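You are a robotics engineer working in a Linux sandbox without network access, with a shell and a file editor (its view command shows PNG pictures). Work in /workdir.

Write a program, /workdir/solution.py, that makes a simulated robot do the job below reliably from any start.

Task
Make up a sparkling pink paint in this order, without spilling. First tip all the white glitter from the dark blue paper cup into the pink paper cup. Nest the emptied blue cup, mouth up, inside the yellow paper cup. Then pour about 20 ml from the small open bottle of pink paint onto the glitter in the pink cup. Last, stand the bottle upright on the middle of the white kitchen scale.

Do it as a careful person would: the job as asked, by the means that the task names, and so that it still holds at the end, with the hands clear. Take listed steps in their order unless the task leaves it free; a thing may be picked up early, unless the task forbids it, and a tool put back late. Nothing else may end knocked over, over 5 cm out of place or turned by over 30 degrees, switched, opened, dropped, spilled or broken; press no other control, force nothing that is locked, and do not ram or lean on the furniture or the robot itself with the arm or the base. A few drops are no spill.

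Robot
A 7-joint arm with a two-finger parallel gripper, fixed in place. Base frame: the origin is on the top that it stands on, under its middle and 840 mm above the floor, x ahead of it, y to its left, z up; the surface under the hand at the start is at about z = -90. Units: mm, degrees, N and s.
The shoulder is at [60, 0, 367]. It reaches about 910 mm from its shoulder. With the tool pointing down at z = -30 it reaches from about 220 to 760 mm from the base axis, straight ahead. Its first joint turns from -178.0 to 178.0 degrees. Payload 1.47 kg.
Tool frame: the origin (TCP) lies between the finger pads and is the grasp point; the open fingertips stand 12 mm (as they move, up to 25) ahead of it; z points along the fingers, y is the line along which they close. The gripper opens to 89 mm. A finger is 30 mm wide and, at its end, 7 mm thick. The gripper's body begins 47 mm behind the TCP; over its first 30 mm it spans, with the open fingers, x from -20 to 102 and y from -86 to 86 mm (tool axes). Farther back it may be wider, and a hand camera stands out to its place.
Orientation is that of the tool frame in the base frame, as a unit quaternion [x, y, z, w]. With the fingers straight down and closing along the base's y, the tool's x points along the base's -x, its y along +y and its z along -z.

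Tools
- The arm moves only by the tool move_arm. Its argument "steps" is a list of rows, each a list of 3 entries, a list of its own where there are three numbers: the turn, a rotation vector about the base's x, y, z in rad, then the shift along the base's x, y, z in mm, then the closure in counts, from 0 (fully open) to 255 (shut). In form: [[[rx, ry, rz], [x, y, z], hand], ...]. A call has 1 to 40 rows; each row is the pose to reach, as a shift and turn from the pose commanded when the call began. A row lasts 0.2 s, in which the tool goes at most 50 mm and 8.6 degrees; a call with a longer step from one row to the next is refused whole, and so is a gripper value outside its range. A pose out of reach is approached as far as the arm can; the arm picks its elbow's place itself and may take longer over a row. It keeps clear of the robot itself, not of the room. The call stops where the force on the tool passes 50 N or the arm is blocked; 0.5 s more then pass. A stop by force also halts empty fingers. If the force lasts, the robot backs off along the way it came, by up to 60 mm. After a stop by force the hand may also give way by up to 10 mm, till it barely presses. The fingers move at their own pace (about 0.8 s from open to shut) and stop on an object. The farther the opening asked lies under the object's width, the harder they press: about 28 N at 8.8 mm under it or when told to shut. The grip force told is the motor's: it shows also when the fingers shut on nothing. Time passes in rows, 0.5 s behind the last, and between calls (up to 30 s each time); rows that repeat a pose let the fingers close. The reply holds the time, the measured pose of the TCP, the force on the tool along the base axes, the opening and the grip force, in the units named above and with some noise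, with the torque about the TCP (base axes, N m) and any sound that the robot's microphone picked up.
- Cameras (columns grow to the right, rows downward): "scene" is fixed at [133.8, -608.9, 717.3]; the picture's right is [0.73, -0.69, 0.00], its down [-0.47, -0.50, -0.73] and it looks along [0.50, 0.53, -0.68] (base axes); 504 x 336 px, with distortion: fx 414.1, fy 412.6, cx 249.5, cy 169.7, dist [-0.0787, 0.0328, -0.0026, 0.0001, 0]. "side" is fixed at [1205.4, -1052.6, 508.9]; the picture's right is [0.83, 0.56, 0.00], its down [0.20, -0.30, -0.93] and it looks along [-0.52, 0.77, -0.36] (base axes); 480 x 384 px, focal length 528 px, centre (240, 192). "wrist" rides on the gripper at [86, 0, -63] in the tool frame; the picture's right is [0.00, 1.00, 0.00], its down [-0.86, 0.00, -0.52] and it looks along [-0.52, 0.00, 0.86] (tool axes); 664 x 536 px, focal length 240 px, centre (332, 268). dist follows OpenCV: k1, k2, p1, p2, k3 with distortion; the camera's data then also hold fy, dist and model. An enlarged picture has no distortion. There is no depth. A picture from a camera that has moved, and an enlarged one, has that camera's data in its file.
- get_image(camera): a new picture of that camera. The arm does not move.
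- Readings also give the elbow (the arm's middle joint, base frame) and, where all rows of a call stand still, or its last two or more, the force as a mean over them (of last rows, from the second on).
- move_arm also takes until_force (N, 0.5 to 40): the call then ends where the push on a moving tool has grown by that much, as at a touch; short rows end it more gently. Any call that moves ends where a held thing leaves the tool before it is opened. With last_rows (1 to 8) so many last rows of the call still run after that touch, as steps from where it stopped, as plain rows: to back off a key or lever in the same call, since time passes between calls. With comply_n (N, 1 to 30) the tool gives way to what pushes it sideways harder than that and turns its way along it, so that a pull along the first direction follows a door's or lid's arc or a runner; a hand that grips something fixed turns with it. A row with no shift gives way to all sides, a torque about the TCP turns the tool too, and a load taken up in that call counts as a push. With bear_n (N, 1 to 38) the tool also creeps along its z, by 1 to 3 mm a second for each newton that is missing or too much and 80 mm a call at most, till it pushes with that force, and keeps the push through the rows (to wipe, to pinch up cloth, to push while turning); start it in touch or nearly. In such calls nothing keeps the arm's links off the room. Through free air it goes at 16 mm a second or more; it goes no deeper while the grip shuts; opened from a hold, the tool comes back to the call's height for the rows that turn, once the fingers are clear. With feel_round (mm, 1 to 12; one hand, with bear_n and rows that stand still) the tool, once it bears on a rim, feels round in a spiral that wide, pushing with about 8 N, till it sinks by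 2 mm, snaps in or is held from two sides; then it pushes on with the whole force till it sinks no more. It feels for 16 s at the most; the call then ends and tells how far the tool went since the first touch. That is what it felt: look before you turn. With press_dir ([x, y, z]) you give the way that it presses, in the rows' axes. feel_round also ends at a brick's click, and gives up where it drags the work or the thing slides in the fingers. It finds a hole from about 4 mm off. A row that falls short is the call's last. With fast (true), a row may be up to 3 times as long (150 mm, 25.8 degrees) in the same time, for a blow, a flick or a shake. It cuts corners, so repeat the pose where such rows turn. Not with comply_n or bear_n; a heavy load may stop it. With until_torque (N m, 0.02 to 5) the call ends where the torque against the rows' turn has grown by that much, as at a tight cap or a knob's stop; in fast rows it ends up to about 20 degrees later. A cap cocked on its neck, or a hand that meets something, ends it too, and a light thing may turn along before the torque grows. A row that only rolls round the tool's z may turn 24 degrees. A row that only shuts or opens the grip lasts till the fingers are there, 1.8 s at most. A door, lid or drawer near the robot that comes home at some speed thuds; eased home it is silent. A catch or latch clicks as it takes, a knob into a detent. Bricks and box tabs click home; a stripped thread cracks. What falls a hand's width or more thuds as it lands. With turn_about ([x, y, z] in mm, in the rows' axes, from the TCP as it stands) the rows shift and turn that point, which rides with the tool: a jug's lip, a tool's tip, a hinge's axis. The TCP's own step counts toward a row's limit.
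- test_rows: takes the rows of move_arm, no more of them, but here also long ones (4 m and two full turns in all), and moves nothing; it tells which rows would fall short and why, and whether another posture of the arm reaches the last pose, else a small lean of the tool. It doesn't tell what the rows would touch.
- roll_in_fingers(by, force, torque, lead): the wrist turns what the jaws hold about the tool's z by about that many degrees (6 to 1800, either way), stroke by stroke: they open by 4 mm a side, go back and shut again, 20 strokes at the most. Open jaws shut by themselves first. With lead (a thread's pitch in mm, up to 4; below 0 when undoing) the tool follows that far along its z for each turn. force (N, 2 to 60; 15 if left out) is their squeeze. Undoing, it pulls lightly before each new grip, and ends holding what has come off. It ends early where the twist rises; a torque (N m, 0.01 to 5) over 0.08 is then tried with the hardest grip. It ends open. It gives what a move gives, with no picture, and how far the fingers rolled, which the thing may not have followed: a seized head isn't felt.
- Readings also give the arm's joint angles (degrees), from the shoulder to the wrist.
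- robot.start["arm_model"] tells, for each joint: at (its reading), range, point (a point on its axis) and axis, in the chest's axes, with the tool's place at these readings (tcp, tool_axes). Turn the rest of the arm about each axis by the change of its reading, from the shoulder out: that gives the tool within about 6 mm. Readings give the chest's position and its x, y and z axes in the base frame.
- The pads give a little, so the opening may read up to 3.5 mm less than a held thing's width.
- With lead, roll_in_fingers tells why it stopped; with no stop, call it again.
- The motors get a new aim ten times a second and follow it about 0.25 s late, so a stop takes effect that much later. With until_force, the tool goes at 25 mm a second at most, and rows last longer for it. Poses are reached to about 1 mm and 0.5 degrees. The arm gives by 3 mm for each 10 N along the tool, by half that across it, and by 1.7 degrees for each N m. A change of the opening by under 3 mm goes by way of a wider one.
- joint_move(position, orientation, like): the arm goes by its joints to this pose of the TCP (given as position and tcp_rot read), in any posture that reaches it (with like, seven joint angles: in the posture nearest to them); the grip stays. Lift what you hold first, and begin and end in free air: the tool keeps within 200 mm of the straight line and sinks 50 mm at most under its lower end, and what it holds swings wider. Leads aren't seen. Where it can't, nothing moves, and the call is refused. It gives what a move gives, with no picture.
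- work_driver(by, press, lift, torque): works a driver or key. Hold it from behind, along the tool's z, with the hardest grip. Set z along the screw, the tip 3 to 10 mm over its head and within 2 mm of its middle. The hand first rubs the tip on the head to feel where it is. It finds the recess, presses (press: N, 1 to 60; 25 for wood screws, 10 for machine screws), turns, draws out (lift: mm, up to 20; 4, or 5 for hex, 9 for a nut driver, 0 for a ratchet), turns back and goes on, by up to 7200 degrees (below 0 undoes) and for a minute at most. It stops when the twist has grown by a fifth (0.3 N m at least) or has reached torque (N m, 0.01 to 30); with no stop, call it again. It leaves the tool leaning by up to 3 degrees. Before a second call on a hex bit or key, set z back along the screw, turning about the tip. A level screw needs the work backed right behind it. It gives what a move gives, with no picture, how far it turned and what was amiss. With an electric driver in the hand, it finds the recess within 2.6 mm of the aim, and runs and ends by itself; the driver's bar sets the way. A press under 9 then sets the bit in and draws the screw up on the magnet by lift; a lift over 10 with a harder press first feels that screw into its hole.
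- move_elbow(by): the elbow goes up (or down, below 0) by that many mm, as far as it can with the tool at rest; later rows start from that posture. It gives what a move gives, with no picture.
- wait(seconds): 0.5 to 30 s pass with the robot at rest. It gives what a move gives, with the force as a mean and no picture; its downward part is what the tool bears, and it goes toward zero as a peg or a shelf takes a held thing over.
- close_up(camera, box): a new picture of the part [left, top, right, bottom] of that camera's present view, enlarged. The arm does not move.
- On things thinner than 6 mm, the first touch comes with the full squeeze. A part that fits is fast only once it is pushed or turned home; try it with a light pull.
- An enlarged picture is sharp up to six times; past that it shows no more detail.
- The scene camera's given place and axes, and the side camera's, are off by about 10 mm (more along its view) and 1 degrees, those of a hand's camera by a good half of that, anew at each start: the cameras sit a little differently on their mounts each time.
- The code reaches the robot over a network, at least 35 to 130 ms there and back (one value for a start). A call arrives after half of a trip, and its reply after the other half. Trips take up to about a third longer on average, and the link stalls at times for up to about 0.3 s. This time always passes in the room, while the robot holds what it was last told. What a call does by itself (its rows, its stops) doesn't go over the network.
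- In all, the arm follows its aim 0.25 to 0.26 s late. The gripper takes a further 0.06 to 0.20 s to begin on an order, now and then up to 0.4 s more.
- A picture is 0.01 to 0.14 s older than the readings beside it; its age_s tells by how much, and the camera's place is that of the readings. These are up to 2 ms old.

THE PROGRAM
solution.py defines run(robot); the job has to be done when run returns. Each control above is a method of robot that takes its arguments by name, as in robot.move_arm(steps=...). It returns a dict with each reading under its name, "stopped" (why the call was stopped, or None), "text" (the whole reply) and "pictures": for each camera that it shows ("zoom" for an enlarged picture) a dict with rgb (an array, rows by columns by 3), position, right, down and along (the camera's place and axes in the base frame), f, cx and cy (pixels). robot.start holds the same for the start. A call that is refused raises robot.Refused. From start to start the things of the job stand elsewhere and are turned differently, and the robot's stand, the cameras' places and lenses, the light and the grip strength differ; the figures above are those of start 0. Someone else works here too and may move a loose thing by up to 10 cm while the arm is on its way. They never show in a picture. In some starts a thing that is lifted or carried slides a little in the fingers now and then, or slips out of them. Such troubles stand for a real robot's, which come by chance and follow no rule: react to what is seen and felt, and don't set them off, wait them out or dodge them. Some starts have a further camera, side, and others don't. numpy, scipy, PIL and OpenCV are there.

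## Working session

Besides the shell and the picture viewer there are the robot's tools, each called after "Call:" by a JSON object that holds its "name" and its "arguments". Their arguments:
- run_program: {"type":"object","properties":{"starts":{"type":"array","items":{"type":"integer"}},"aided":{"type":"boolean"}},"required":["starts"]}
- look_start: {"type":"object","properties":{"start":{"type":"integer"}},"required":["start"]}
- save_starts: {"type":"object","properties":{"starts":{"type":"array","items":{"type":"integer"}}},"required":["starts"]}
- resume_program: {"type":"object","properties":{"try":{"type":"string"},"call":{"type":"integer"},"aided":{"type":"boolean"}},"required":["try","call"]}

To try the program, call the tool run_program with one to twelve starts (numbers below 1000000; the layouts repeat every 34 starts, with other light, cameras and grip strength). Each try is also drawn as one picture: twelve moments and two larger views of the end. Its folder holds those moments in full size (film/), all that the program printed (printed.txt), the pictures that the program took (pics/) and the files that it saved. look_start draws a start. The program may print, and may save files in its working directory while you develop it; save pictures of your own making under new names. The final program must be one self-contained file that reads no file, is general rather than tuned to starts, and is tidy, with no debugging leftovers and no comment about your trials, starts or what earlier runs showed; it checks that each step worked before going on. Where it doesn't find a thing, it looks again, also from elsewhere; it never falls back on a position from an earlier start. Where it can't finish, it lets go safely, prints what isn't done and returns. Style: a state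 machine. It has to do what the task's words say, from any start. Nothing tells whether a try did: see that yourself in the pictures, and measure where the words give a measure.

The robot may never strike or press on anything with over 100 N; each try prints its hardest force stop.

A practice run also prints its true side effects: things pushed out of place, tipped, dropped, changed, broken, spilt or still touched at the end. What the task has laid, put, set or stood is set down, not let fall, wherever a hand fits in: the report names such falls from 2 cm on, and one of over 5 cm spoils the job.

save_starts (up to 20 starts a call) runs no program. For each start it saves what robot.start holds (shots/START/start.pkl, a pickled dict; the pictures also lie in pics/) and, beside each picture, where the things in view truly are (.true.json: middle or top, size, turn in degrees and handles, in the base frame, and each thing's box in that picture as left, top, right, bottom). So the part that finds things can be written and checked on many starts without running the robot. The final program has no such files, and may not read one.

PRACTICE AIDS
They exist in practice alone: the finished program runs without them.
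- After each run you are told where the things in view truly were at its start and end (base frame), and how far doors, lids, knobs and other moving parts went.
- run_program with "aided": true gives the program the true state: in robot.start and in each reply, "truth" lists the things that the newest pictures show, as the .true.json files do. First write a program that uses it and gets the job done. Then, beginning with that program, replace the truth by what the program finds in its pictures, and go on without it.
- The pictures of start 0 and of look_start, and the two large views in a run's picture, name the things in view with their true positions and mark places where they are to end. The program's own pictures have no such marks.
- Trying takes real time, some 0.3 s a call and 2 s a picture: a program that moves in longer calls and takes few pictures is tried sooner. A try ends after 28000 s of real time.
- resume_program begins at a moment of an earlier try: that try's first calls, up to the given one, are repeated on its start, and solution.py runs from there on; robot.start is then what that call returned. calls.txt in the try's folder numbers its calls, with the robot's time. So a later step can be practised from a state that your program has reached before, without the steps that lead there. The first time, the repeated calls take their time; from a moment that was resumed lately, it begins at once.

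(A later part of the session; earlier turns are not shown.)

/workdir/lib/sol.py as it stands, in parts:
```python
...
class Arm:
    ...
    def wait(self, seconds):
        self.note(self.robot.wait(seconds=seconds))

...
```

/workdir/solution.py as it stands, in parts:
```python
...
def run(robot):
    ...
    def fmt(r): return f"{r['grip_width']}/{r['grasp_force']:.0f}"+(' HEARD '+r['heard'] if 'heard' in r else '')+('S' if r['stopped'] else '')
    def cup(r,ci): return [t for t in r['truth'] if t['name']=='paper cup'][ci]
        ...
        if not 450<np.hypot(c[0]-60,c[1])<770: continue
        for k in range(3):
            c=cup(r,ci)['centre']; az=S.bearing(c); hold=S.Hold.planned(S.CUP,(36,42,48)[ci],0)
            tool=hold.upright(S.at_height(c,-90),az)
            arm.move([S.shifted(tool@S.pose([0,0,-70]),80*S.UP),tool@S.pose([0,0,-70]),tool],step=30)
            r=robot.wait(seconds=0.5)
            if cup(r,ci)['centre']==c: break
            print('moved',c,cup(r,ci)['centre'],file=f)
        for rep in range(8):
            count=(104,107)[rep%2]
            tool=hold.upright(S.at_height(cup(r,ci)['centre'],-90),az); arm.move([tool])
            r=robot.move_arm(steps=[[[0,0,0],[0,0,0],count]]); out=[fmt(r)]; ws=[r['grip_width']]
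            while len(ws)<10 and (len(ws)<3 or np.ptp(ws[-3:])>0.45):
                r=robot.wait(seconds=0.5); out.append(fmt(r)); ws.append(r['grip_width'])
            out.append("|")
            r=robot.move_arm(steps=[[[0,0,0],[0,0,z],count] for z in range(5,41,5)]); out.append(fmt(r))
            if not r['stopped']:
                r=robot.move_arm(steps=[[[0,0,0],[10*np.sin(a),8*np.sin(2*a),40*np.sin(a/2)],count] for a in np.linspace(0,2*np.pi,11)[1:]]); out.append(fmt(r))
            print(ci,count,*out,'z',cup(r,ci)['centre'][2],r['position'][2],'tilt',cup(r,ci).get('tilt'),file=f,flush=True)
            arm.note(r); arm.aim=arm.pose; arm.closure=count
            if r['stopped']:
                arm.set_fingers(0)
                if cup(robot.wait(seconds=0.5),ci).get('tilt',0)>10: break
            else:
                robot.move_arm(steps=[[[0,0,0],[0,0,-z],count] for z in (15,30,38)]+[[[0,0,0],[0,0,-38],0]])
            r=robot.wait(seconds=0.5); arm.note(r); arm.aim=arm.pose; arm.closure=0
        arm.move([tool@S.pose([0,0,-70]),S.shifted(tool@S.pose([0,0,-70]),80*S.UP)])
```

Call:
{"name": "run_program", "arguments": {"starts": [1,35,69,7,41,75,143,177], "aided": true}}

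```text
start 1: the program ran to its end; ended at 348 s after 235 calls; force stops 0; side effects: none; picture: runs/022_start1/film.png
truly, at the start (base frame, mm): paper cup middle [222.0, -492.0, -54.0], turned 34.0 degrees; paper cup middle [441.0, -531.0, -54.0], turned 73.0 degrees; paper cup middle [581.0, -358.0, -54.0], turned -58.0 degrees; paint bottle middle [61.0, -417.0, -46.0], turned -71.0 degrees; kitchen scale pan top [301.0, -276.0, -72.0], turned -45.0 degrees; sponge middle [134.0, -120.0, 16.0]
truly, at the end (base frame, mm): paper cup middle [224.0, -499.0, -54.0], turned 30.0 degrees; paper cup middle [449.0, -542.0, -54.0], turned 69.0 degrees; paper cup middle [590.0, -368.0, -54.0], turned -64.0 degrees; paint bottle middle [61.0, -417.0, -46.0], turned -71.0 degrees; kitchen scale pan top [301.0, -276.0, -72.0], turned -45.0 degrees; lamp plug middle [684.0, -206.0, 70.0], turned -45.0 degrees; lamp cord middle [699.0, -309.0, -65.0]; paper plate middle [724.0, -518.0, -82.0], turned -45.0 degrees; kitchen scale middle [289.0, -288.0, -81.0], turned -45.0 degrees; fabric blossom middle [586.0, -611.0, -84.0], turned 5.0 degrees; kitchen scale tare button middle [267.0, -388.0, -71.0], slid to -0.0 (shut 0.0, open 2.0); lamp button middle [837.0, -464.0, -56.0], slid to -0.0 (shut 0.0, open 3.0); fabric blossom middle [541.0, -656.0, -84.0], turned -45.0 degrees; paper plate middle [586.0, -656.0, -82.0], turned -45.0 degrees; fabric blossom middle [633.0, -656.0, -84.0], turned 30.0 degrees; fabric blossom middle [587.0, -702.0, -84.0], turned -20.0 degrees
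truly, parts that move: kitchen scale tare button slides from 0 (shut) to 2 (open) mm: -0 at the start, -0 to -0 on the way, -0 at the end; lamp button slides from 0 (shut) to 3 (open) mm: -0 at the start, -0 to -0 on the way, -0 at the end

start 35: the program ran to its end; ended at 292 s after 181 calls; force stops 0; side effects: mix cup tipped; mix cup was pushed out of place; picture: runs/022_start35/film.png
truly, at the start (base frame, mm): paper cup middle [222.0, -492.0, -54.0], turned 34.0 degrees; paper cup middle [441.0, -531.0, -54.0], turned 73.0 degrees; paper cup middle [581.0, -358.0, -54.0], turned -58.0 degrees; paint bottle middle [61.0, -417.0, -46.0], turned -71.0 degrees; kitchen scale pan top [301.0, -276.0, -72.0], turned -45.0 degrees; sponge middle [134.0, -120.0, 16.0]; kitchen scale tare button middle [267.0, -388.0, -71.0], slid to -0.0 (shut 0.0, open 2.0)
truly, at the end (base frame, mm): paper cup middle [221.0, -502.0, -54.0], turned 29.0 degrees; paper cup middle [477.0, -496.0, -65.0], turned 95.0 degrees; paper cup middle [585.0, -360.0, -54.0], turned -60.0 degrees; paint bottle middle [61.0, -417.0, -46.0], turned -71.0 degrees; kitchen scale pan top [301.0, -276.0, -72.0], turned -45.0 degrees; lamp plug middle [684.0, -206.0, 70.0], turned -45.0 degrees; lamp cord middle [699.0, -309.0, -65.0]; paper plate middle [724.0, -518.0, -82.0], turned -45.0 degrees; kitchen scale middle [289.0, -288.0, -81.0], turned -45.0 degrees; kitchen scale tare button middle [267.0, -388.0, -71.0], slid to -0.0 (shut 0.0, open 2.0); fabric blossom middle [586.0, -611.0, -84.0], turned 5.0 degrees; lamp button middle [837.0, -464.0, -56.0], slid to -0.0 (shut 0.0, open 3.0); fabric blossom middle [541.0, -656.0, -84.0], turned -45.0 degrees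; paper plate middle [586.0, -656.0, -82.0], turned -45.0 degrees; fabric blossom middle [633.0, -656.0, -84.0], turned 30.0 degrees; fabric blossom middle [587.0, -702.0, -84.0], turned -20.0 degrees
truly, parts that move: kitchen scale tare button slides from 0 (shut) to 2 (open) mm: -0 at the start, -0 to -0 on the way, -0 at the end; lamp button slides from 0 (shut) to 3 (open) mm: -0 at the start, -0 to -0 on the way, -0 at the end

start 69: the program ran to its end; ended at 338 s after 224 calls; force stops 0; side effects: none; picture: runs/022_start69/film.png
truly, at the start (base frame, mm): paper cup middle [222.0, -492.0, -54.0], turned 34.0 degrees; paper cup middle [441.0, -531.0, -54.0], turned 73.0 degrees; paper cup middle [581.0, -358.0, -54.0], turned -58.0 degrees; paint bottle middle [61.0, -417.0, -46.0], turned -71.0 degrees; kitchen scale pan top [301.0, -276.0, -72.0], turned -45.0 degrees; sponge middle [134.0, -120.0, 16.0]; kitchen scale tare button middle [267.0, -388.0, -71.0], slid to -0.0 (shut 0.0, open 2.0); kitchen scale middle [289.0, -288.0, -81.0], turned -45.0 degrees
truly, at the end (base frame, mm): paper cup middle [232.0, -492.0, -54.0], turned 30.0 degrees; paper cup middle [438.0, -537.0, -54.0], turned 69.0 degrees; paper cup middle [534.0, -426.0, -54.0], turned -31.0 degrees; paint bottle middle [61.0, -417.0, -46.0], turned -71.0 degrees; kitchen scale pan top [301.0, -276.0, -72.0], turned -45.0 degrees; lamp plug middle [684.0, -206.0, 70.0], turned -45.0 degrees; lamp cord middle [699.0, -309.0, -65.0]; kitchen scale tare button middle [267.0, -388.0, -71.0], slid to -0.0 (shut 0.0, open 2.0); kitchen scale middle [289.0, -288.0, -81.0], turned -45.0 degrees; fabric blossom middle [586.0, -611.0, -84.0], turned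 5.0 degrees; paper plate middle [724.0, -518.0, -82.0], turned -45.0 degrees; fabric blossom middle [541.0, -656.0, -84.0], turned -45.0 degrees; paper plate middle [586.0, -656.0, -82.0], turned -45.0 degrees; fabric blossom middle [633.0, -656.0, -84.0], turned 30.0 degrees; fabric blossom middle [587.0, -702.0, -84.0], turned -20.0 degrees; lamp button middle [837.0, -464.0, -56.0], slid to -0.0 (shut 0.0, open 3.0)
truly, parts that move: kitchen scale tare button slides from 0 (shut) to 2 (open) mm: -0 at the start, -0 to -0 on the way, -0 at the end; lamp button slides from 0 (shut) to 3 (open) mm: -0 at the start, -0 to -0 on the way, -0 at the end

start 7: the program ran to its end; ended at 327 s after 210 calls; force stops 0; side effects: none; picture: runs/022_start7/film.png
truly, at the start (base frame, mm): paper cup middle [662.0, -464.0, -54.0], turned 158.0 degrees; paper cup middle [691.0, -260.0, -54.0], turned -151.0 degrees; paper cup middle [673.0, 31.0, -54.0], turned -171.0 degrees; paint bottle middle [328.0, -463.0, -46.0], turned -14.0 degrees; kitchen scale pan top [408.0, -213.0, -72.0], turned 0.0 degrees; lamp plug middle [630.0, 238.0, 70.0], turned 0.0 degrees
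truly, at the end (base frame, mm): paper cup middle [671.0, -468.0, -54.0], turned 154.0 degrees; paper cup middle [687.0, -248.0, -54.0], turned -146.0 degrees; paper cup middle [678.0, 34.0, -54.0], turned -166.0 degrees; paint bottle middle [328.0, -463.0, -46.0], turned -14.0 degrees; kitchen scale pan top [408.0, -213.0, -72.0], turned 0.0 degrees; lamp plug middle [630.0, 238.0, 70.0], turned 0.0 degrees; lamp cord middle [713.0, 175.0, -65.0]; paper plate middle [878.0, 45.0, -82.0], turned 0.0 degrees; fabric blossom middle [847.0, -118.0, -84.0], turned 50.0 degrees; fabric blossom middle [846.0, -181.0, -84.0], turned 0.0 degrees; lamp button middle [920.0, 163.0, -56.0], slid to -0.0 (shut 0.0, open 3.0); paper plate middle [878.0, -150.0, -82.0], turned 0.0 degrees; fabric blossom middle [911.0, -117.0, -84.0], turned 75.0 degrees; kitchen scale middle [408.0, -231.0, -81.0], turned 0.0 degrees; fabric blossom middle [912.0, -182.0, -84.0], turned 25.0 degrees; kitchen scale tare button middle [463.0, -317.0, -71.0], slid to -0.0 (shut 0.0, open 2.0)
truly, parts that move: kitchen scale tare button slides from 0 (shut) to 2 (open) mm: -0 at the start, -0 to -0 on the way, -0 at the end; lamp button slides from 0 (shut) to 3 (open) mm: -0 at the start, -0 to -0 on the way, -0 at the end

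start 41: the program ran to its end; ended at 345 s after 219 calls; force stops 0; side effects: none; picture: runs/022_start41/film.png
truly, at the start (base frame, mm): paper cup middle [662.0, -464.0, -54.0], turned 158.0 degrees; paper cup middle [691.0, -260.0, -54.0], turned -151.0 degrees; paper cup middle [673.0, 31.0, -54.0], turned -171.0 degrees; paint bottle middle [328.0, -463.0, -46.0], turned -14.0 degrees; kitchen scale pan top [408.0, -213.0, -72.0], turned 0.0 degrees; kitchen scale tare button middle [463.0, -317.0, -71.0], slid to -0.0 (shut 0.0, open 2.0); kitchen scale middle [408.0, -231.0, -81.0], turned 0.0 degrees; sponge middle [180.0, -90.0, 16.0]
truly, at the end (base frame, mm): paper cup middle [673.0, -470.0, -54.0], turned 154.0 degrees; paper cup middle [705.0, -261.0, -54.0], turned -146.0 degrees; paper cup middle [677.0, 39.0, -54.0], turned -166.0 degrees; paint bottle middle [328.0, -463.0, -46.0], turned -14.0 degrees; kitchen scale pan top [408.0, -213.0, -72.0], turned 0.0 degrees; lamp plug middle [630.0, 238.0, 70.0], turned 0.0 degrees; lamp cord middle [713.0, 175.0, -65.0]; paper plate middle [878.0, 45.0, -82.0], turned 0.0 degrees; fabric blossom middle [847.0, -118.0, -84.0], turned 50.0 degrees; lamp button middle [920.0, 163.0, -56.0], slid to -0.0 (shut 0.0, open 3.0); fabric blossom middle [846.0, -181.0, -84.0], turned 0.0 degrees; paper plate middle [878.0, -150.0, -82.0], turned 0.0 degrees; fabric blossom middle [911.0, -117.0, -84.0], turned 75.0 degrees; kitchen scale middle [408.0, -231.0, -81.0], turned 0.0 degrees; fabric blossom middle [912.0, -182.0, -84.0], turned 25.0 degrees; kitchen scale tare button middle [463.0, -317.0, -71.0], slid to -0.0 (shut 0.0, open 2.0)
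truly, parts that move: kitchen scale tare button slides from 0 (shut) to 2 (open) mm: -0 at the start, -0 to -0 on the way, -0 at the end; tool drawer slides from 0 (shut) to 310 (open) mm: 0 at the start, 0 to 0 on the way, 0 at the end; lamp button slides from 0 (shut) to 3 (open) mm: -0 at the start, -0 to -0 on the way, -0 at the end

start 75: the program ran to its end; ended at 311 s after 209 calls; force stops 0; side effects: none; picture: runs/022_start75/film.png
truly, at the start (base frame, mm): paper cup middle [662.0, -464.0, -54.0], turned 158.0 degrees; paper cup middle [691.0, -260.0, -54.0], turned -151.0 degrees; paper cup middle [673.0, 31.0, -54.0], turned -171.0 degrees; paint bottle middle [328.0, -463.0, -46.0], turned -14.0 degrees; kitchen scale pan top [408.0, -213.0, -72.0], turned 0.0 degrees; lamp plug middle [630.0, 238.0, 70.0], turned 0.0 degrees; sponge middle [180.0, -90.0, 16.0]; kitchen scale middle [408.0, -231.0, -81.0], turned 0.0 degrees; kitchen scale tare button middle [463.0, -317.0, -71.0], slid to -0.0 (shut 0.0, open 2.0)
truly, at the end (base frame, mm): paper cup middle [672.0, -469.0, -54.0], turned 153.0 degrees; paper cup middle [697.0, -265.0, -54.0], turned -146.0 degrees; paper cup middle [679.0, 34.0, -54.0], turned -166.0 degrees; paint bottle middle [328.0, -463.0, -46.0], turned -14.0 degrees; kitchen scale pan top [408.0, -213.0, -72.0], turned 0.0 degrees; lamp plug middle [630.0, 238.0, 70.0], turned 0.0 degrees; lamp cord middle [713.0, 175.0, -65.0]; paper plate middle [878.0, 45.0, -82.0], turned 0.0 degrees; fabric blossom middle [847.0, -118.0, -84.0], turned 50.0 degrees; fabric blossom middle [846.0, -181.0, -84.0], turned 0.0 degrees; lamp button middle [920.0, 163.0, -56.0], slid to -0.0 (shut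 0.0, open 3.0); paper plate middle [878.0, -150.0, -82.0], turned 0.0 degrees; fabric blossom middle [911.0, -117.0, -84.0], turned 75.0 degrees; kitchen scale middle [408.0, -231.0, -81.0], turned 0.0 degrees; fabric blossom middle [912.0, -182.0, -84.0], turned 25.0 degrees; kitchen scale tare button middle [463.0, -317.0, -71.0], slid to -0.0 (shut 0.0, open 2.0)
truly, parts that move: kitchen scale tare button slides from 0 (shut) to 2 (open) mm: -0 at the start, -0 to -0 on the way, -0 at the end; lamp button slides from 0 (shut) to 3 (open) mm: -0 at the start, -0 to -0 on the way, -0 at the end

start 143: the program ran to its end; ended at 341 s after 214 calls; force stops 0; side effects: mix cup tipped; mix cup was pushed out of place; picture: runs/022_start143/film.png
truly, at the start (base frame, mm): paper cup middle [662.0, -464.0, -54.0], turned 158.0 degrees; paper cup middle [691.0, -260.0, -54.0], turned -151.0 degrees; paper cup middle [673.0, 31.0, -54.0], turned -171.0 degrees; paint bottle middle [328.0, -463.0, -46.0], turned -14.0 degrees; kitchen scale pan top [408.0, -213.0, -72.0], turned 0.0 degrees; kitchen scale tare button middle [463.0, -317.0, -71.0], slid to -0.0 (shut 0.0, open 2.0); kitchen scale middle [408.0, -231.0, -81.0], turned 0.0 degrees; sponge middle [180.0, -90.0, 16.0]
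truly, at the end (base frame, mm): paper cup middle [674.0, -468.0, -54.0], turned 154.0 degrees; paper cup middle [651.0, -238.0, -64.0], turned -117.0 degrees; paper cup middle [685.0, 22.0, -54.0], turned -166.0 degrees; paint bottle middle [328.0, -463.0, -46.0], turned -14.0 degrees; kitchen scale pan top [408.0, -213.0, -72.0], turned 0.0 degrees; lamp plug middle [630.0, 238.0, 70.0], turned 0.0 degrees; lamp cord middle [713.0, 175.0, -65.0]; paper plate middle [878.0, 45.0, -82.0], turned 0.0 degrees; fabric blossom middle [847.0, -118.0, -84.0], turned 50.0 degrees; fabric blossom middle [846.0, -181.0, -84.0], turned 0.0 degrees; paper plate middle [878.0, -150.0, -82.0], turned 0.0 degrees; lamp button middle [920.0, 163.0, -56.0], slid to -0.0 (shut 0.0, open 3.0); fabric blossom middle [911.0, -117.0, -84.0], turned 75.0 degrees; kitchen scale middle [408.0, -231.0, -81.0], turned 0.0 degrees; fabric blossom middle [912.0, -182.0, -84.0], turned 25.0 degrees; kitchen scale tare button middle [463.0, -317.0, -71.0], slid to -0.0 (shut 0.0, open 2.0)
truly, parts that move: kitchen scale tare button slides from 0 (shut) to 2 (open) mm: -0 at the start, -0 to -0 on the way, -0 at the end; tool drawer slides from 0 (shut) to 310 (open) mm: 0 at the start, 0 to 0 on the way, 0 at the end; lamp button slides from 0 (shut) to 3 (open) mm: -0 at the start, -0 to -0 on the way, -0 at the end

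start 177: the program ran to its end; ended at 337 s after 222 calls; force stops 0; side effects: none; picture: runs/022_start177/film.png
truly, at the start (base frame, mm): paper cup middle [662.0, -464.0, -54.0], turned 158.0 degrees; paper cup middle [691.0, -260.0, -54.0], turned -151.0 degrees; paper cup middle [673.0, 31.0, -54.0], turned -171.0 degrees; paint bottle middle [328.0, -463.0, -46.0], turned -14.0 degrees; kitchen scale pan top [408.0, -213.0, -72.0], turned 0.0 degrees; kitchen scale tare button middle [463.0, -317.0, -71.0], slid to -0.0 (shut 0.0, open 2.0); kitchen scale middle [408.0, -231.0, -81.0], turned 0.0 degrees; sponge middle [180.0, -90.0, 16.0]
truly, at the end (base frame, mm): paper cup middle [668.0, -470.0, -54.0], turned 154.0 degrees; paper cup middle [700.0, -265.0, -54.0], turned -146.0 degrees; paper cup middle [679.0, 31.0, -54.0], turned -166.0 degrees; paint bottle middle [328.0, -463.0, -46.0], turned -14.0 degrees; kitchen scale pan top [408.0, -213.0, -72.0], turned 0.0 degrees; lamp plug middle [630.0, 238.0, 70.0], turned 0.0 degrees; lamp cord middle [713.0, 175.0, -65.0]; paper plate middle [878.0, 45.0, -82.0], turned 0.0 degrees; fabric blossom middle [847.0, -118.0, -84.0], turned 50.0 degrees; fabric blossom middle [846.0, -181.0, -84.0], turned 0.0 degrees; lamp button middle [920.0, 163.0, -56.0], slid to -0.0 (shut 0.0, open 3.0); paper plate middle [878.0, -150.0, -82.0], turned 0.0 degrees; fabric blossom middle [911.0, -117.0, -84.0], turned 75.0 degrees; kitchen scale middle [408.0, -231.0, -81.0], turned 0.0 degrees; fabric blossom middle [912.0, -182.0, -84.0], turned 25.0 degrees; kitchen scale tare button middle [463.0, -317.0, -71.0], slid to -0.0 (shut 0.0, open 2.0)
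truly, parts that move: kitchen scale tare button slides from 0 (shut) to 2 (open) mm: -0 at the start, -0 to -0 on the way, -0 at the end; lamp button slides from 0 (shut) to 3 (open) mm: -0 at the start, -0 to -0 on the way, -0 at the end
```

```bash
cd /workdir; for d in runs/022_start*; do echo == $d; python3 - $d <<'EOF'
import sys,re
for l in open(sys.argv[1]+'/log.txt'):
    if l.startswith('moved'): print(l.strip()); continue
    a,b=l.split('|'); A=a.split(); n=len(A)-2
    ws=[float(x.split('/')[0]) for x in A[2:] if '/' in x]
    odd='S' in b or 'HEARD' in l
    print(('\n   !! '+l.strip()+'\n') if odd else f"{A[1][-1]}:{ws[-1]}{'*' if n>3 or 'S' in a or max(ws)-min(ws)>2 else ''}{'(%.1f)'%min(ws) if min(ws)<49 else ''}",end=' ')
print()
EOF
done
```

```text
== runs/022_start1
4:53.0* 7:51.6 4:53.3* 7:52.8* 4:51.3 7:50.1 4:52.5 
   !! 0 107 51.2/0 52.3/1 52.3/1 52.3/1 | 52.3/1S z -54.0 -26.2 tilt 0
 4:51.7 7:50.2*(47.9) 4:53.1* 7:52.3* 
   !! 1 104 51.0/14 53.7/1 53.7/1 53.7/1 | 53.7/1S z -54.0 -26.1 tilt 0
 7:52.1* 4:52.2* 7:52.5*(48.7) 
   !! 2 104 49.4/14 50.9/17 53.2/2 53.2/2 53.2/2 | 53.2/1S z -54.0 -24.7 tilt 0
 7:52.1* 
   !! 2 104 51.4/14 53.4/1 53.4/1 53.4/1 | 53.4/1S z -54.0 -26.6 tilt 0
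 7:50.0* 4:53.4* 7:52.2* 4:53.1* 7:51.6* 
== runs/022_start143
4:52.6 7:52.9 4:53.3* 7:52.7*(48.9) 4:53.8* 
   !! 0 107 54.6/5S 52.2/2 52.2/3 52.2/3 | 51.6/0S z -54.0 12.2 tilt 0
 4:53.4 7:52.4* 4:52.9 7:53.2 4:53.6 7:52.3 4:53.6 7:51.7 4:52.8 7:51.4 4:54.2 7:52.8*(48.6) 4:52.9 7:52.5 4:53.2* 7:51.4 4:52.3 7:52.4* 
== runs/022_start177
4:51.7* 7:51.8* 4:53.1 7:51.9 4:51.6 7:50.2 4:53.2* 7:52.5* 4:53.3* 7:51.9* 4:51.5* 7:51.9* 
   !! 1 104 51.6/13 53.3/2 53.3/1 53.3/2 | 53.3/1S z -54.0 -26.3 tilt 0
 7:50.3 4:53.3* 7:52.5* 
   !! 2 104 66.0/0 48.1/13 53.1/2 53.1/1 53.1/1 | 53.1/2S z -54.0 -26.3 tilt 0
 7:49.9 4:51.6 7:52.0* 4:51.8 7:52.5* 4:51.8 7:51.5* 
== runs/022_start35
4:53.2* 7:52.3 4:53.1 7:52.6* 4:51.7* 7:51.3 
   !! 0 104 52.3/0 53.0/1 53.0/1 53.0/1 | 53.0/1S z -54.0 -27.3 tilt 0
 7:52.3* 4:53.6* 7:52.6* 4:53.5 
   !! 1 107 51.9/3 51.8/1 51.8/1 | 51.8/1S z -62.0 -22.4 tilt 78
 4:52.9* 7:53.4 4:54.3 7:52.4* 4:53.9 7:52.8 4:54.1 7:52.3* 
== runs/022_start41
4:53.6* 7:52.5* 4:51.0* 7:52.3* 4:53.2* 7:52.3* 4:52.1 7:52.3 4:53.5* 7:52.7 4:53.6* 7:51.5 4:53.0* 7:51.9 4:53.6 7:52.6* 4:53.3 7:52.2* 4:53.5* 7:52.1* 4:52.6* 7:52.3* 4:52.3* 7:50.4 
== runs/022_start69
4:53.6* 7:51.9 4:53.7 7:52.1 4:53.4* 7:52.2 4:53.6 
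   !! 0 107 47.7/15 51.3/8 53.6/4 51.7/2 51.7/2 51.7/2 | 53.2/1 51.7/0S z -53.0 50.9 tilt 5
 4:54.0 7:52.0 4:53.3* 7:52.3 4:53.5 7:51.9 4:53.7* 
   !! 1 107 52.3/3 52.3/3 52.3/3 | 51.7/2S z -6.0 10.5 tilt 27
 moved [581.0, -358.0, -54.0] [540.0, -414.0, -49.0]
moved [540.0, -414.0, -49.0] [533.0, -423.0, -54.0]
4:54.0 7:52.5* 4:52.7 7:52.4 4:53.7* 7:52.1* 4:53.8 7:52.3 
== runs/022_start7
4:54.0 7:52.8 4:53.6 7:53.2 4:53.7 7:53.3 4:53.8 7:53.4 4:53.4* 7:53.1 4:53.8* 7:52.8* 4:53.9 7:53.2 4:53.9 7:53.0 4:53.6 7:53.1 4:53.6 7:53.0 4:53.4 7:53.2 4:53.3 7:53.0 
== runs/022_start75
4:53.8 7:53.0 4:53.6 7:53.2 4:53.8 7:52.7 4:53.9 7:53.0 4:54.1 7:52.7* 4:54.1 7:52.8 4:53.4 7:53.3 4:53.7 7:53.3 4:53.9 7:52.9 4:54.2 7:52.8 4:53.7 7:53.4 4:53.7 7:53.2 
```

```bash
cd /workdir; cat runs/022_start143/log.txt | cut -c1-140; grep -n -B3 -A3 "left the tool" runs/022_start69/calls.txt | cut -c1-200 | head -40; head -20 runs/022_start69/calls.txt | cut -c1-200; cat runs/022_start35/log.txt | cut -c1-140
```

```text
0 104 52.6/2 52.6/3 52.6/2 | 52.6/3 52.6/2 z -17.0 13.8 tilt 2
0 107 52.9/3 52.9/3 52.9/2 | 52.9/2 52.9/3 z -15.0 13.6 tilt 0
0 104 55.1/7S 53.3/2 53.3/2 53.3/2 | 53.3/2 53.3/2 z -17.0 10.2 tilt 0
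0 107 48.9/0 52.7/3 52.7/3 52.7/2 | 52.7/2 52.7/3 z -16.0 12.9 tilt 1
0 104 54.5/5S 53.8/2 53.8/2 53.8/2 | 53.2/2 53.2/2 z -15.0 12.0 tilt 0
0 107 54.6/5S 52.2/2 52.2/3 52.2/3 | 51.6/0S z -54.0 12.2 tilt 0
0 104 53.4/2 53.4/2 53.4/2 | 53.4/2 53.4/2 z -17.0 13.7 tilt 4
0 107 53.7/7S 52.4/2 52.4/2 52.4/2 | 52.4/2 52.4/2 z -14.0 13.1 tilt 0
1 104 53.2/3 53.2/3 52.9/3 | 52.9/3 52.9/2 z -15.0 13.5 tilt 0
1 107 53.3/4 52.9/3 53.2/3 | 52.6/2 52.6/2 z -14.0 14.1 tilt 1
1 104 53.6/3 53.6/2 53.6/3 | 53.6/2 53.6/2 z -15.0 13.6 tilt 1
1 107 52.3/3 52.3/3 52.3/3 | 52.3/3 52.3/3 z -15.0 14.8 tilt 0
1 104 53.9/2 53.6/2 53.6/2 | 53.6/2 52.4/0 z -64.0 14.7 tilt 83
1 107 51.7/0 51.7/0 51.7/0 | 51.7/0 51.7/0 z -64.0 14.5 tilt 83
1 104 52.8/0 52.8/0 52.8/0 | 52.8/0 52.8/0 z -64.0 13.4 tilt 83
1 107 51.4/0 51.4/0 51.4/0 | 51.4/0 51.4/0 z -64.0 14.4 tilt 83
2 104 54.2/3 54.2/2 54.2/3 | 53.4/2 53.4/2 z -15.0 13.2 tilt 0
2 107 48.6/18 52.8/3 52.8/2 52.8/2 | 52.4/2 52.4/2 z -15.0 14.0 tilt 0
2 104 52.9/1 52.9/2 52.9/2 | 52.9/2 52.9/2 z -14.0 14.3 tilt 0
2 107 52.8/2 52.5/2 52.5/2 | 52.5/2 52.5/2 z -15.0 13.3 tilt 0
2 104 53.9/2S 53.2/1 53.2/2 53.2/1 | 53.2/2 53.2/2 z -14.0 13.4 tilt 0
2 107 51.4/3 51.4/2 51.4/2 | 51.4/2 51.4/2 z -14.0 14.1 tilt 0
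2 104 52.3/2 52.3/2 52.3/2 | 52.3/2 52.3/2 z -14.0 13.6 tilt 7
2 107 53.5/0 52.8/4 52.4/2 52.4/2 | 52.4/2 52.4/2 z -14.0 15.2 tilt 0
1 1.4 s move_arm
2 3.9 s joint_move
3 5.0 s wait
4 7.7 s move_arm
5 8.8 s wait
6 9.5 s move_arm
7 11.3 s move_arm
8 12.4 s wait
9 13.6 s wait
10 14.7 s wait
11 16.8 s move_arm
12 19.4 s move_arm
13 21.2 s move_arm
14 22.2 s wait
15 23.0 s move_arm
16 24.8 s move_arm
17 25.9 s wait
18 26.9 s wait
19 29.1 s move_arm
20 31.7 s move_arm
0 104 54.6/6S 53.2/2 53.2/2 53.2/2 | 53.2/2 53.2/1 z -14.0 16.1 tilt 0
0 107 52.3/2 52.3/3 52.3/2 | 51.8/2 51.8/3 z -15.0 13.6 tilt 0
0 104 53.1/2 53.1/2 53.1/2 | 53.1/2 53.1/2 z -14.0 14.9 tilt 0
0 107 52.6/2S 52.6/2 52.6/1 | 52.6/1 52.6/1 z -15.0 12.7 tilt 0
0 104 52.5/3 51.7/2 51.7/2 51.7/1 | 51.7/2 51.7/2 z -14.0 14.3 tilt 1
0 107 51.3/2 51.3/2 51.3/2 | 51.3/2 51.3/2 z -14.0 14.4 tilt 1
0 104 52.3/0 53.0/1 53.0/1 53.0/1 | 53.0/1S z -54.0 -27.3 tilt 0
0 107 52.3/2S 52.3/2 52.3/1 | 52.3/1 52.3/1 z -14.0 15.0 tilt 0
1 104 55.2/7S 53.6/2 53.6/2 53.6/3 | 53.1/2 53.1/2 z -16.0 15.9 tilt 0
1 107 53.4/5S 52.6/3 52.6/2 52.6/2 | 51.0/0 51.0/0 z -54.0 13.5 tilt 0
1 104 53.1/0 53.5/1 53.5/1 | 52.8/0 52.8/0 z -54.0 12.8 tilt 0
1 107 51.9/3 51.8/1 51.8/1 | 51.8/1S z -62.0 -22.4 tilt 78
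2 104 56.2/8S 52.9/3 52.9/3 52.9/3 | 52.9/3 52.9/2 z -15.0 12.7 tilt 0
2 107 53.4/4 53.4/3 53.4/3 | 52.8/3 52.8/3 z -14.0 15.2 tilt 0
2 104 54.3/3 54.3/3 54.3/2 | 53.6/2 53.6/2 z -15.0 14.5 tilt 0
2 107 53.5/6S 52.4/4 52.4/4 52.4/4 | 51.9/4 51.9/3 z -17.0 11.3 tilt 0
2 104 53.9/2 53.9/2 53.9/3 | 53.7/3 53.7/2 z -14.0 15.4 tilt 0
2 107 52.8/4 52.8/3 52.8/3 | 52.8/3 52.8/3 z -14.0 14.6 tilt 1
2 104 54.1/3 54.1/3 54.1/3 | 53.5/2 53.5/2 z -16.0 13.4 tilt 0
2 107 53.0/3S 52.3/1 52.3/2 52.3/2 | 52.3/1 52.3/1 z -15.0 13.1 tilt 0
```

View /workdir/runs/022_start143/film.png

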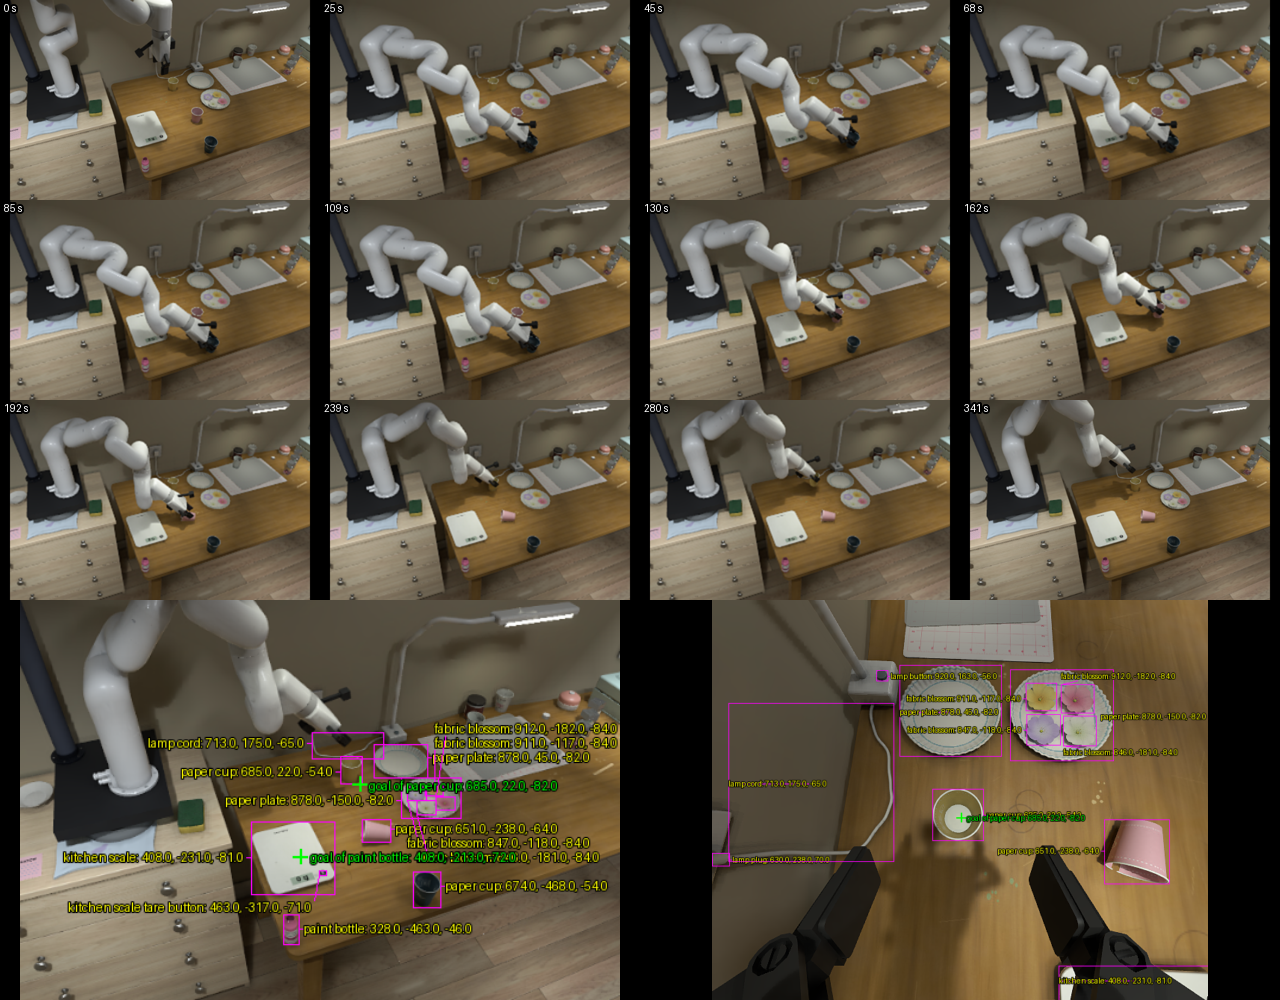

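```bash
cd /workdir; python3 - <<'EOF'
s=open('solution.py').read()
s=s.replace("""        for rep in range(8):
            count=(104,107)[rep%2]
""","""        for rep in range(9):
            counts=((104,119),(119,),(114,))[(rep+ci)%3]; out=[]
""").replace("""            r=robot.move_arm(steps=[[[0,0,0],[0,0,0],count]]); out=[fmt(r)]; ws=[r['grip_width']]
            while len(ws)<10 and (len(ws)<3 or np.ptp(ws[-3:])>0.45):
                r=robot.wait(seconds=0.5); out.append(fmt(r)); ws.append(r['grip_width'])
""","""            for count in counts:
                t0=r['t']; r=robot.move_arm(steps=[[[0,0,0],[0,0,0],count]]); out+=['>'+fmt(r)]; ws=[r['grip_width']]
                while len(ws)<10 and (len(ws)<3 or np.ptp(ws[-3:])>0.45):
                    r=robot.wait(seconds=0.5); out.append(fmt(r)); ws.append(r['grip_width'])
""").replace("print(ci,count,","print(ci,'+'.join(map(str,counts)),").replace("""                if cup(robot.wait(seconds=0.5),ci).get('tilt',0)>10: break
""","").replace("""arm.aim=arm.pose; arm.closure=0
""","""arm.aim=arm.pose; arm.closure=0
            if cup(r,ci).get('tilt',0)>10 or any('HEARD' in o for o in out): break
""")
open('solution.py','w').write(s)
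EOF
cat > tools/t_grip.py <<'EOF'
import sys,re
for d in sys.argv[1:]:
    print('==',d)
    for l in open(d+'/log.txt'):
        if l.startswith('moved'): print(l.strip()); continue
        a,b=l.split('|'); st=a.split('>')[1:]; last=st[-1].split()
        ws=[float(x.split('/')[0]) for x in last if '/' in x]; z=float(b.split('z')[1].split()[0]); tilt=float(b.split()[-1])
        odd='S' in b or 'HEARD' in l or z<-25 or tilt>9
        print(('\n   !! '+l.strip()+'\n') if odd else f"{a.split()[1][-2:] if len(st)==1 else 'B'}:{ws[-1]}{'*'+st[-1] if len(ws)>4 or 'S' in st[-1] or max(ws)-min(ws)>2 else ''}{'t%d'%tilt if tilt>1 else ''}",end=' ')
    print()
EOF
```

```text
(no output)
```

Call:
{"name": "run_program", "arguments": {"starts": [1,35,69,41,143,177], "aided": true}}

```text
start 1: the program ran to its end; ended at 138 s after 102 calls; force stops 0; side effects: blue cup broken; mix cup broken; spare cup broken; picture: runs/023_start1/film.png
truly, at the start (base frame, mm): paper cup middle [222.0, -492.0, -54.0], turned 34.0 degrees; paper cup middle [441.0, -531.0, -54.0], turned 73.0 degrees; paper cup middle [581.0, -358.0, -54.0], turned -58.0 degrees; paint bottle middle [61.0, -417.0, -46.0], turned -71.0 degrees; kitchen scale pan top [301.0, -276.0, -72.0], turned -45.0 degrees; sponge middle [134.0, -120.0, 16.0]
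truly, at the end (base frame, mm): paper cup middle [226.0, -502.0, -54.0], turned 30.0 degrees; paper cup middle [442.0, -534.0, -54.0], turned 71.0 degrees; paper cup middle [589.0, -361.0, -54.0], turned -59.0 degrees; paint bottle middle [61.0, -417.0, -46.0], turned -71.0 degrees; kitchen scale pan top [301.0, -276.0, -72.0], turned -45.0 degrees; lamp plug middle [684.0, -206.0, 70.0], turned -45.0 degrees; lamp cord middle [699.0, -309.0, -65.0]; kitchen scale middle [289.0, -288.0, -81.0], turned -45.0 degrees; paper plate middle [724.0, -518.0, -82.0], turned -45.0 degrees; kitchen scale tare button middle [267.0, -388.0, -71.0], slid to -0.0 (shut 0.0, open 2.0); fabric blossom middle [586.0, -611.0, -84.0], turned 5.0 degrees; lamp button middle [837.0, -464.0, -56.0], slid to -0.0 (shut 0.0, open 3.0); fabric blossom middle [541.0, -656.0, -84.0], turned -45.0 degrees; paper plate middle [586.0, -656.0, -82.0], turned -45.0 degrees; fabric blossom middle [633.0, -656.0, -84.0], turned 30.0 degrees; fabric blossom middle [587.0, -702.0, -84.0], turned -20.0 degrees
truly, parts that move: kitchen scale tare button slides from 0 (shut) to 2 (open) mm: -0 at the start, -0 to -0 on the way, -0 at the end; lamp button slides from 0 (shut) to 3 (open) mm: -0 at the start, -0 to -0 on the way, -0 at the end

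start 35: the program ran to its end; ended at 217 s after 140 calls; force stops 0; side effects: blue cup broken; mix cup broken; spare cup broken; picture: runs/023_start35/film.png
truly, at the start (base frame, mm): paper cup middle [222.0, -492.0, -54.0], turned 34.0 degrees; paper cup middle [441.0, -531.0, -54.0], turned 73.0 degrees; paper cup middle [581.0, -358.0, -54.0], turned -58.0 degrees; paint bottle middle [61.0, -417.0, -46.0], turned -71.0 degrees; kitchen scale pan top [301.0, -276.0, -72.0], turned -45.0 degrees; sponge middle [134.0, -120.0, 16.0]; kitchen scale tare button middle [267.0, -388.0, -71.0], slid to -0.0 (shut 0.0, open 2.0)
truly, at the end (base frame, mm): paper cup middle [224.0, -494.0, -54.0], turned 32.0 degrees; paper cup middle [384.0, -474.0, -54.0], turned 68.0 degrees; paper cup middle [585.0, -361.0, -54.0], turned -59.0 degrees; paint bottle middle [61.0, -417.0, -46.0], turned -71.0 degrees; kitchen scale pan top [301.0, -276.0, -72.0], turned -45.0 degrees; lamp plug middle [684.0, -206.0, 70.0], turned -45.0 degrees; lamp cord middle [699.0, -309.0, -65.0]; paper plate middle [724.0, -518.0, -82.0], turned -45.0 degrees; kitchen scale middle [289.0, -288.0, -81.0], turned -45.0 degrees; fabric blossom middle [586.0, -611.0, -84.0], turned 5.0 degrees; kitchen scale tare button middle [267.0, -388.0, -71.0], slid to -0.0 (shut 0.0, open 2.0); lamp button middle [837.0, -464.0, -56.0], slid to -0.0 (shut 0.0, open 3.0); fabric blossom middle [541.0, -656.0, -84.0], turned -45.0 degrees; paper plate middle [586.0, -656.0, -82.0], turned -45.0 degrees; fabric blossom middle [633.0, -656.0, -84.0], turned 30.0 degrees; fabric blossom middle [587.0, -702.0, -84.0], turned -20.0 degrees
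truly, parts that move: kitchen scale tare button slides from 0 (shut) to 2 (open) mm: -0 at the start, -0 to -0 on the way, -0 at the end; lamp button slides from 0 (shut) to 3 (open) mm: -0 at the start, -0 to -0 on the way, -0 at the end

start 69: the program ran to its end; ended at 196 s after 134 calls; force stops 0; side effects: blue cup broken; spare cup broken; mix cup was pushed out of place; picture: runs/023_start69/film.png
truly, at the start (base frame, mm): paper cup middle [222.0, -492.0, -54.0], turned 34.0 degrees; paper cup middle [441.0, -531.0, -54.0], turned 73.0 degrees; paper cup middle [581.0, -358.0, -54.0], turned -58.0 degrees; paint bottle middle [61.0, -417.0, -46.0], turned -71.0 degrees; kitchen scale pan top [301.0, -276.0, -72.0], turned -45.0 degrees; sponge middle [134.0, -120.0, 16.0]; kitchen scale tare button middle [267.0, -388.0, -71.0], slid to -0.0 (shut 0.0, open 2.0); kitchen scale middle [289.0, -288.0, -81.0], turned -45.0 degrees
truly, at the end (base frame, mm): paper cup middle [221.0, -496.0, -54.0], turned 30.0 degrees; paper cup middle [488.0, -554.0, -54.0], turned 91.0 degrees; paper cup middle [585.0, -359.0, -54.0], turned -58.0 degrees; paint bottle middle [61.0, -417.0, -46.0], turned -71.0 degrees; kitchen scale pan top [301.0, -276.0, -72.0], turned -45.0 degrees; lamp plug middle [684.0, -206.0, 70.0], turned -45.0 degrees; lamp cord middle [699.0, -309.0, -65.0]; kitchen scale middle [289.0, -288.0, -81.0], turned -45.0 degrees; paper plate middle [724.0, -518.0, -82.0], turned -45.0 degrees; kitchen scale tare button middle [267.0, -388.0, -71.0], slid to -0.0 (shut 0.0, open 2.0); fabric blossom middle [586.0, -611.0, -84.0], turned 5.0 degrees; lamp button middle [837.0, -464.0, -56.0], slid to -0.0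 (shut 0.0, open 3.0); fabric blossom middle [541.0, -656.0, -84.0], turned -45.0 degrees; paper plate middle [586.0, -656.0, -82.0], turned -45.0 degrees; fabric blossom middle [633.0, -656.0, -84.0], turned 30.0 degrees; fabric blossom middle [587.0, -702.0, -84.0], turned -20.0 degrees
truly, parts that move: kitchen scale tare button slides from 0 (shut) to 2 (open) mm: -0 at the start, -0 to -0 on the way, -0 at the end; lamp button slides from 0 (shut) to 3 (open) mm: -0 at the start, -0 to -0 on the way, -0 at the end

start 41: the program ran to its end; ended at 156 s after 103 calls; force stops 0; side effects: blue cup broken; mix cup broken; spare cup broken; picture: runs/023_start41/film.png
truly, at the start (base frame, mm): paper cup middle [662.0, -464.0, -54.0], turned 158.0 degrees; paper cup middle [691.0, -260.0, -54.0], turned -151.0 degrees; paper cup middle [673.0, 31.0, -54.0], turned -171.0 degrees; paint bottle middle [328.0, -463.0, -46.0], turned -14.0 degrees; kitchen scale pan top [408.0, -213.0, -72.0], turned 0.0 degrees; kitchen scale tare button middle [463.0, -317.0, -71.0], slid to -0.0 (shut 0.0, open 2.0); kitchen scale middle [408.0, -231.0, -81.0], turned 0.0 degrees; sponge middle [180.0, -90.0, 16.0]
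truly, at the end (base frame, mm): paper cup middle [670.0, -467.0, -54.0], turned 154.0 degrees; paper cup middle [695.0, -260.0, -54.0], turned -146.0 degrees; paper cup middle [675.0, 32.0, -54.0], turned -167.0 degrees; paint bottle middle [328.0, -463.0, -46.0], turned -14.0 degrees; kitchen scale pan top [408.0, -213.0, -72.0], turned 0.0 degrees; lamp plug middle [630.0, 238.0, 70.0], turned 0.0 degrees; lamp cord middle [713.0, 175.0, -65.0]; paper plate middle [878.0, 45.0, -82.0], turned 0.0 degrees; fabric blossom middle [847.0, -118.0, -84.0], turned 50.0 degrees; fabric blossom middle [846.0, -181.0, -84.0], turned 0.0 degrees; paper plate middle [878.0, -150.0, -82.0], turned 0.0 degrees; lamp button middle [920.0, 163.0, -56.0], slid to -0.0 (shut 0.0, open 3.0); fabric blossom middle [911.0, -117.0, -84.0], turned 75.0 degrees; kitchen scale middle [408.0, -231.0, -81.0], turned 0.0 degrees; fabric blossom middle [912.0, -182.0, -84.0], turned 25.0 degrees; kitchen scale tare button middle [463.0, -317.0, -71.0], slid to -0.0 (shut 0.0, open 2.0)
truly, parts that move: kitchen scale tare button slides from 0 (shut) to 2 (open) mm: -0 at the start, -0 to -0 on the way, -0 at the end; tool drawer slides from 0 (shut) to 310 (open) mm: 0 at the start, 0 to 0 on the way, 0 at the end; lamp button slides from 0 (shut) to 3 (open) mm: -0 at the start, -0 to -0 on the way, -0 at the end

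start 143: the program ran to its end; ended at 184 s after 122 calls; force stops 0; side effects: blue cup broken; mix cup broken; spare cup broken; picture: runs/023_start143/film.png
truly, at the start (base frame, mm): paper cup middle [662.0, -464.0, -54.0], turned 158.0 degrees; paper cup middle [691.0, -260.0, -54.0], turned -151.0 degrees; paper cup middle [673.0, 31.0, -54.0], turned -171.0 degrees; paint bottle middle [328.0, -463.0, -46.0], turned -14.0 degrees; kitchen scale pan top [408.0, -213.0, -72.0], turned 0.0 degrees; kitchen scale tare button middle [463.0, -317.0, -71.0], slid to -0.0 (shut 0.0, open 2.0); kitchen scale middle [408.0, -231.0, -81.0], turned 0.0 degrees; sponge middle [180.0, -90.0, 16.0]
truly, at the end (base frame, mm): paper cup middle [671.0, -462.0, -54.0], turned 154.0 degrees; paper cup middle [695.0, -262.0, -54.0], turned -146.0 degrees; paper cup middle [680.0, 27.0, -54.0], turned -166.0 degrees; paint bottle middle [328.0, -463.0, -46.0], turned -14.0 degrees; kitchen scale pan top [408.0, -213.0, -72.0], turned 0.0 degrees; lamp plug middle [630.0, 238.0, 70.0], turned 0.0 degrees; lamp cord middle [713.0, 175.0, -65.0]; paper plate middle [878.0, 45.0, -82.0], turned 0.0 degrees; fabric blossom middle [847.0, -118.0, -84.0], turned 50.0 degrees; fabric blossom middle [846.0, -181.0, -84.0], turned 0.0 degrees; lamp button middle [920.0, 163.0, -56.0], slid to -0.0 (shut 0.0, open 3.0); paper plate middle [878.0, -150.0, -82.0], turned 0.0 degrees; fabric blossom middle [911.0, -117.0, -84.0], turned 75.0 degrees; kitchen scale middle [408.0, -231.0, -81.0], turned 0.0 degrees; fabric blossom middle [912.0, -182.0, -84.0], turned 25.0 degrees; kitchen scale tare button middle [463.0, -317.0, -71.0], slid to -0.0 (shut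 0.0, open 2.0)
truly, parts that move: kitchen scale tare button slides from 0 (shut) to 2 (open) mm: -0 at the start, -0 to -0 on the way, -0 at the end; tool drawer slides from 0 (shut) to 310 (open) mm: 0 at the start, 0 to 0 on the way, 0 at the end; lamp button slides from 0 (shut) to 3 (open) mm: -0 at the start, -0 to -0 on the way, -0 at the end

start 177: the program ran to its end; ended at 214 s after 145 calls; force stops 0; side effects: blue cup broken; mix cup broken; spare cup broken; picture: runs/023_start177/film.png
truly, at the start (base frame, mm): paper cup middle [662.0, -464.0, -54.0], turned 158.0 degrees; paper cup middle [691.0, -260.0, -54.0], turned -151.0 degrees; paper cup middle [673.0, 31.0, -54.0], turned -171.0 degrees; paint bottle middle [328.0, -463.0, -46.0], turned -14.0 degrees; kitchen scale pan top [408.0, -213.0, -72.0], turned 0.0 degrees; kitchen scale tare button middle [463.0, -317.0, -71.0], slid to -0.0 (shut 0.0, open 2.0); kitchen scale middle [408.0, -231.0, -81.0], turned 0.0 degrees; sponge middle [180.0, -90.0, 16.0]
truly, at the end (base frame, mm): paper cup middle [667.0, -471.0, -54.0], turned 154.0 degrees; paper cup middle [698.0, -262.0, -54.0], turned -146.0 degrees; paper cup middle [678.0, 31.0, -54.0], turned -166.0 degrees; paint bottle middle [328.0, -463.0, -46.0], turned -14.0 degrees; kitchen scale pan top [408.0, -213.0, -72.0], turned 0.0 degrees; lamp plug middle [630.0, 238.0, 70.0], turned 0.0 degrees; lamp cord middle [713.0, 175.0, -65.0]; paper plate middle [878.0, 45.0, -82.0], turned 0.0 degrees; fabric blossom middle [847.0, -118.0, -84.0], turned 50.0 degrees; fabric blossom middle [846.0, -181.0, -84.0], turned 0.0 degrees; lamp button middle [920.0, 163.0, -56.0], slid to -0.0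 (shut 0.0, open 3.0); paper plate middle [878.0, -150.0, -82.0], turned 0.0 degrees; fabric blossom middle [911.0, -117.0, -84.0], turned 75.0 degrees; kitchen scale middle [408.0, -231.0, -81.0], turned 0.0 degrees; fabric blossom middle [912.0, -182.0, -84.0], turned 25.0 degrees; kitchen scale tare button middle [463.0, -317.0, -71.0], slid to -0.0 (shut 0.0, open 2.0)
truly, parts that move: kitchen scale tare button slides from 0 (shut) to 2 (open) mm: -0 at the start, -0 to -0 on the way, -0 at the end; lamp button slides from 0 (shut) to 3 (open) mm: -0 at the start, -0 to -0 on the way, -0 at the end
```

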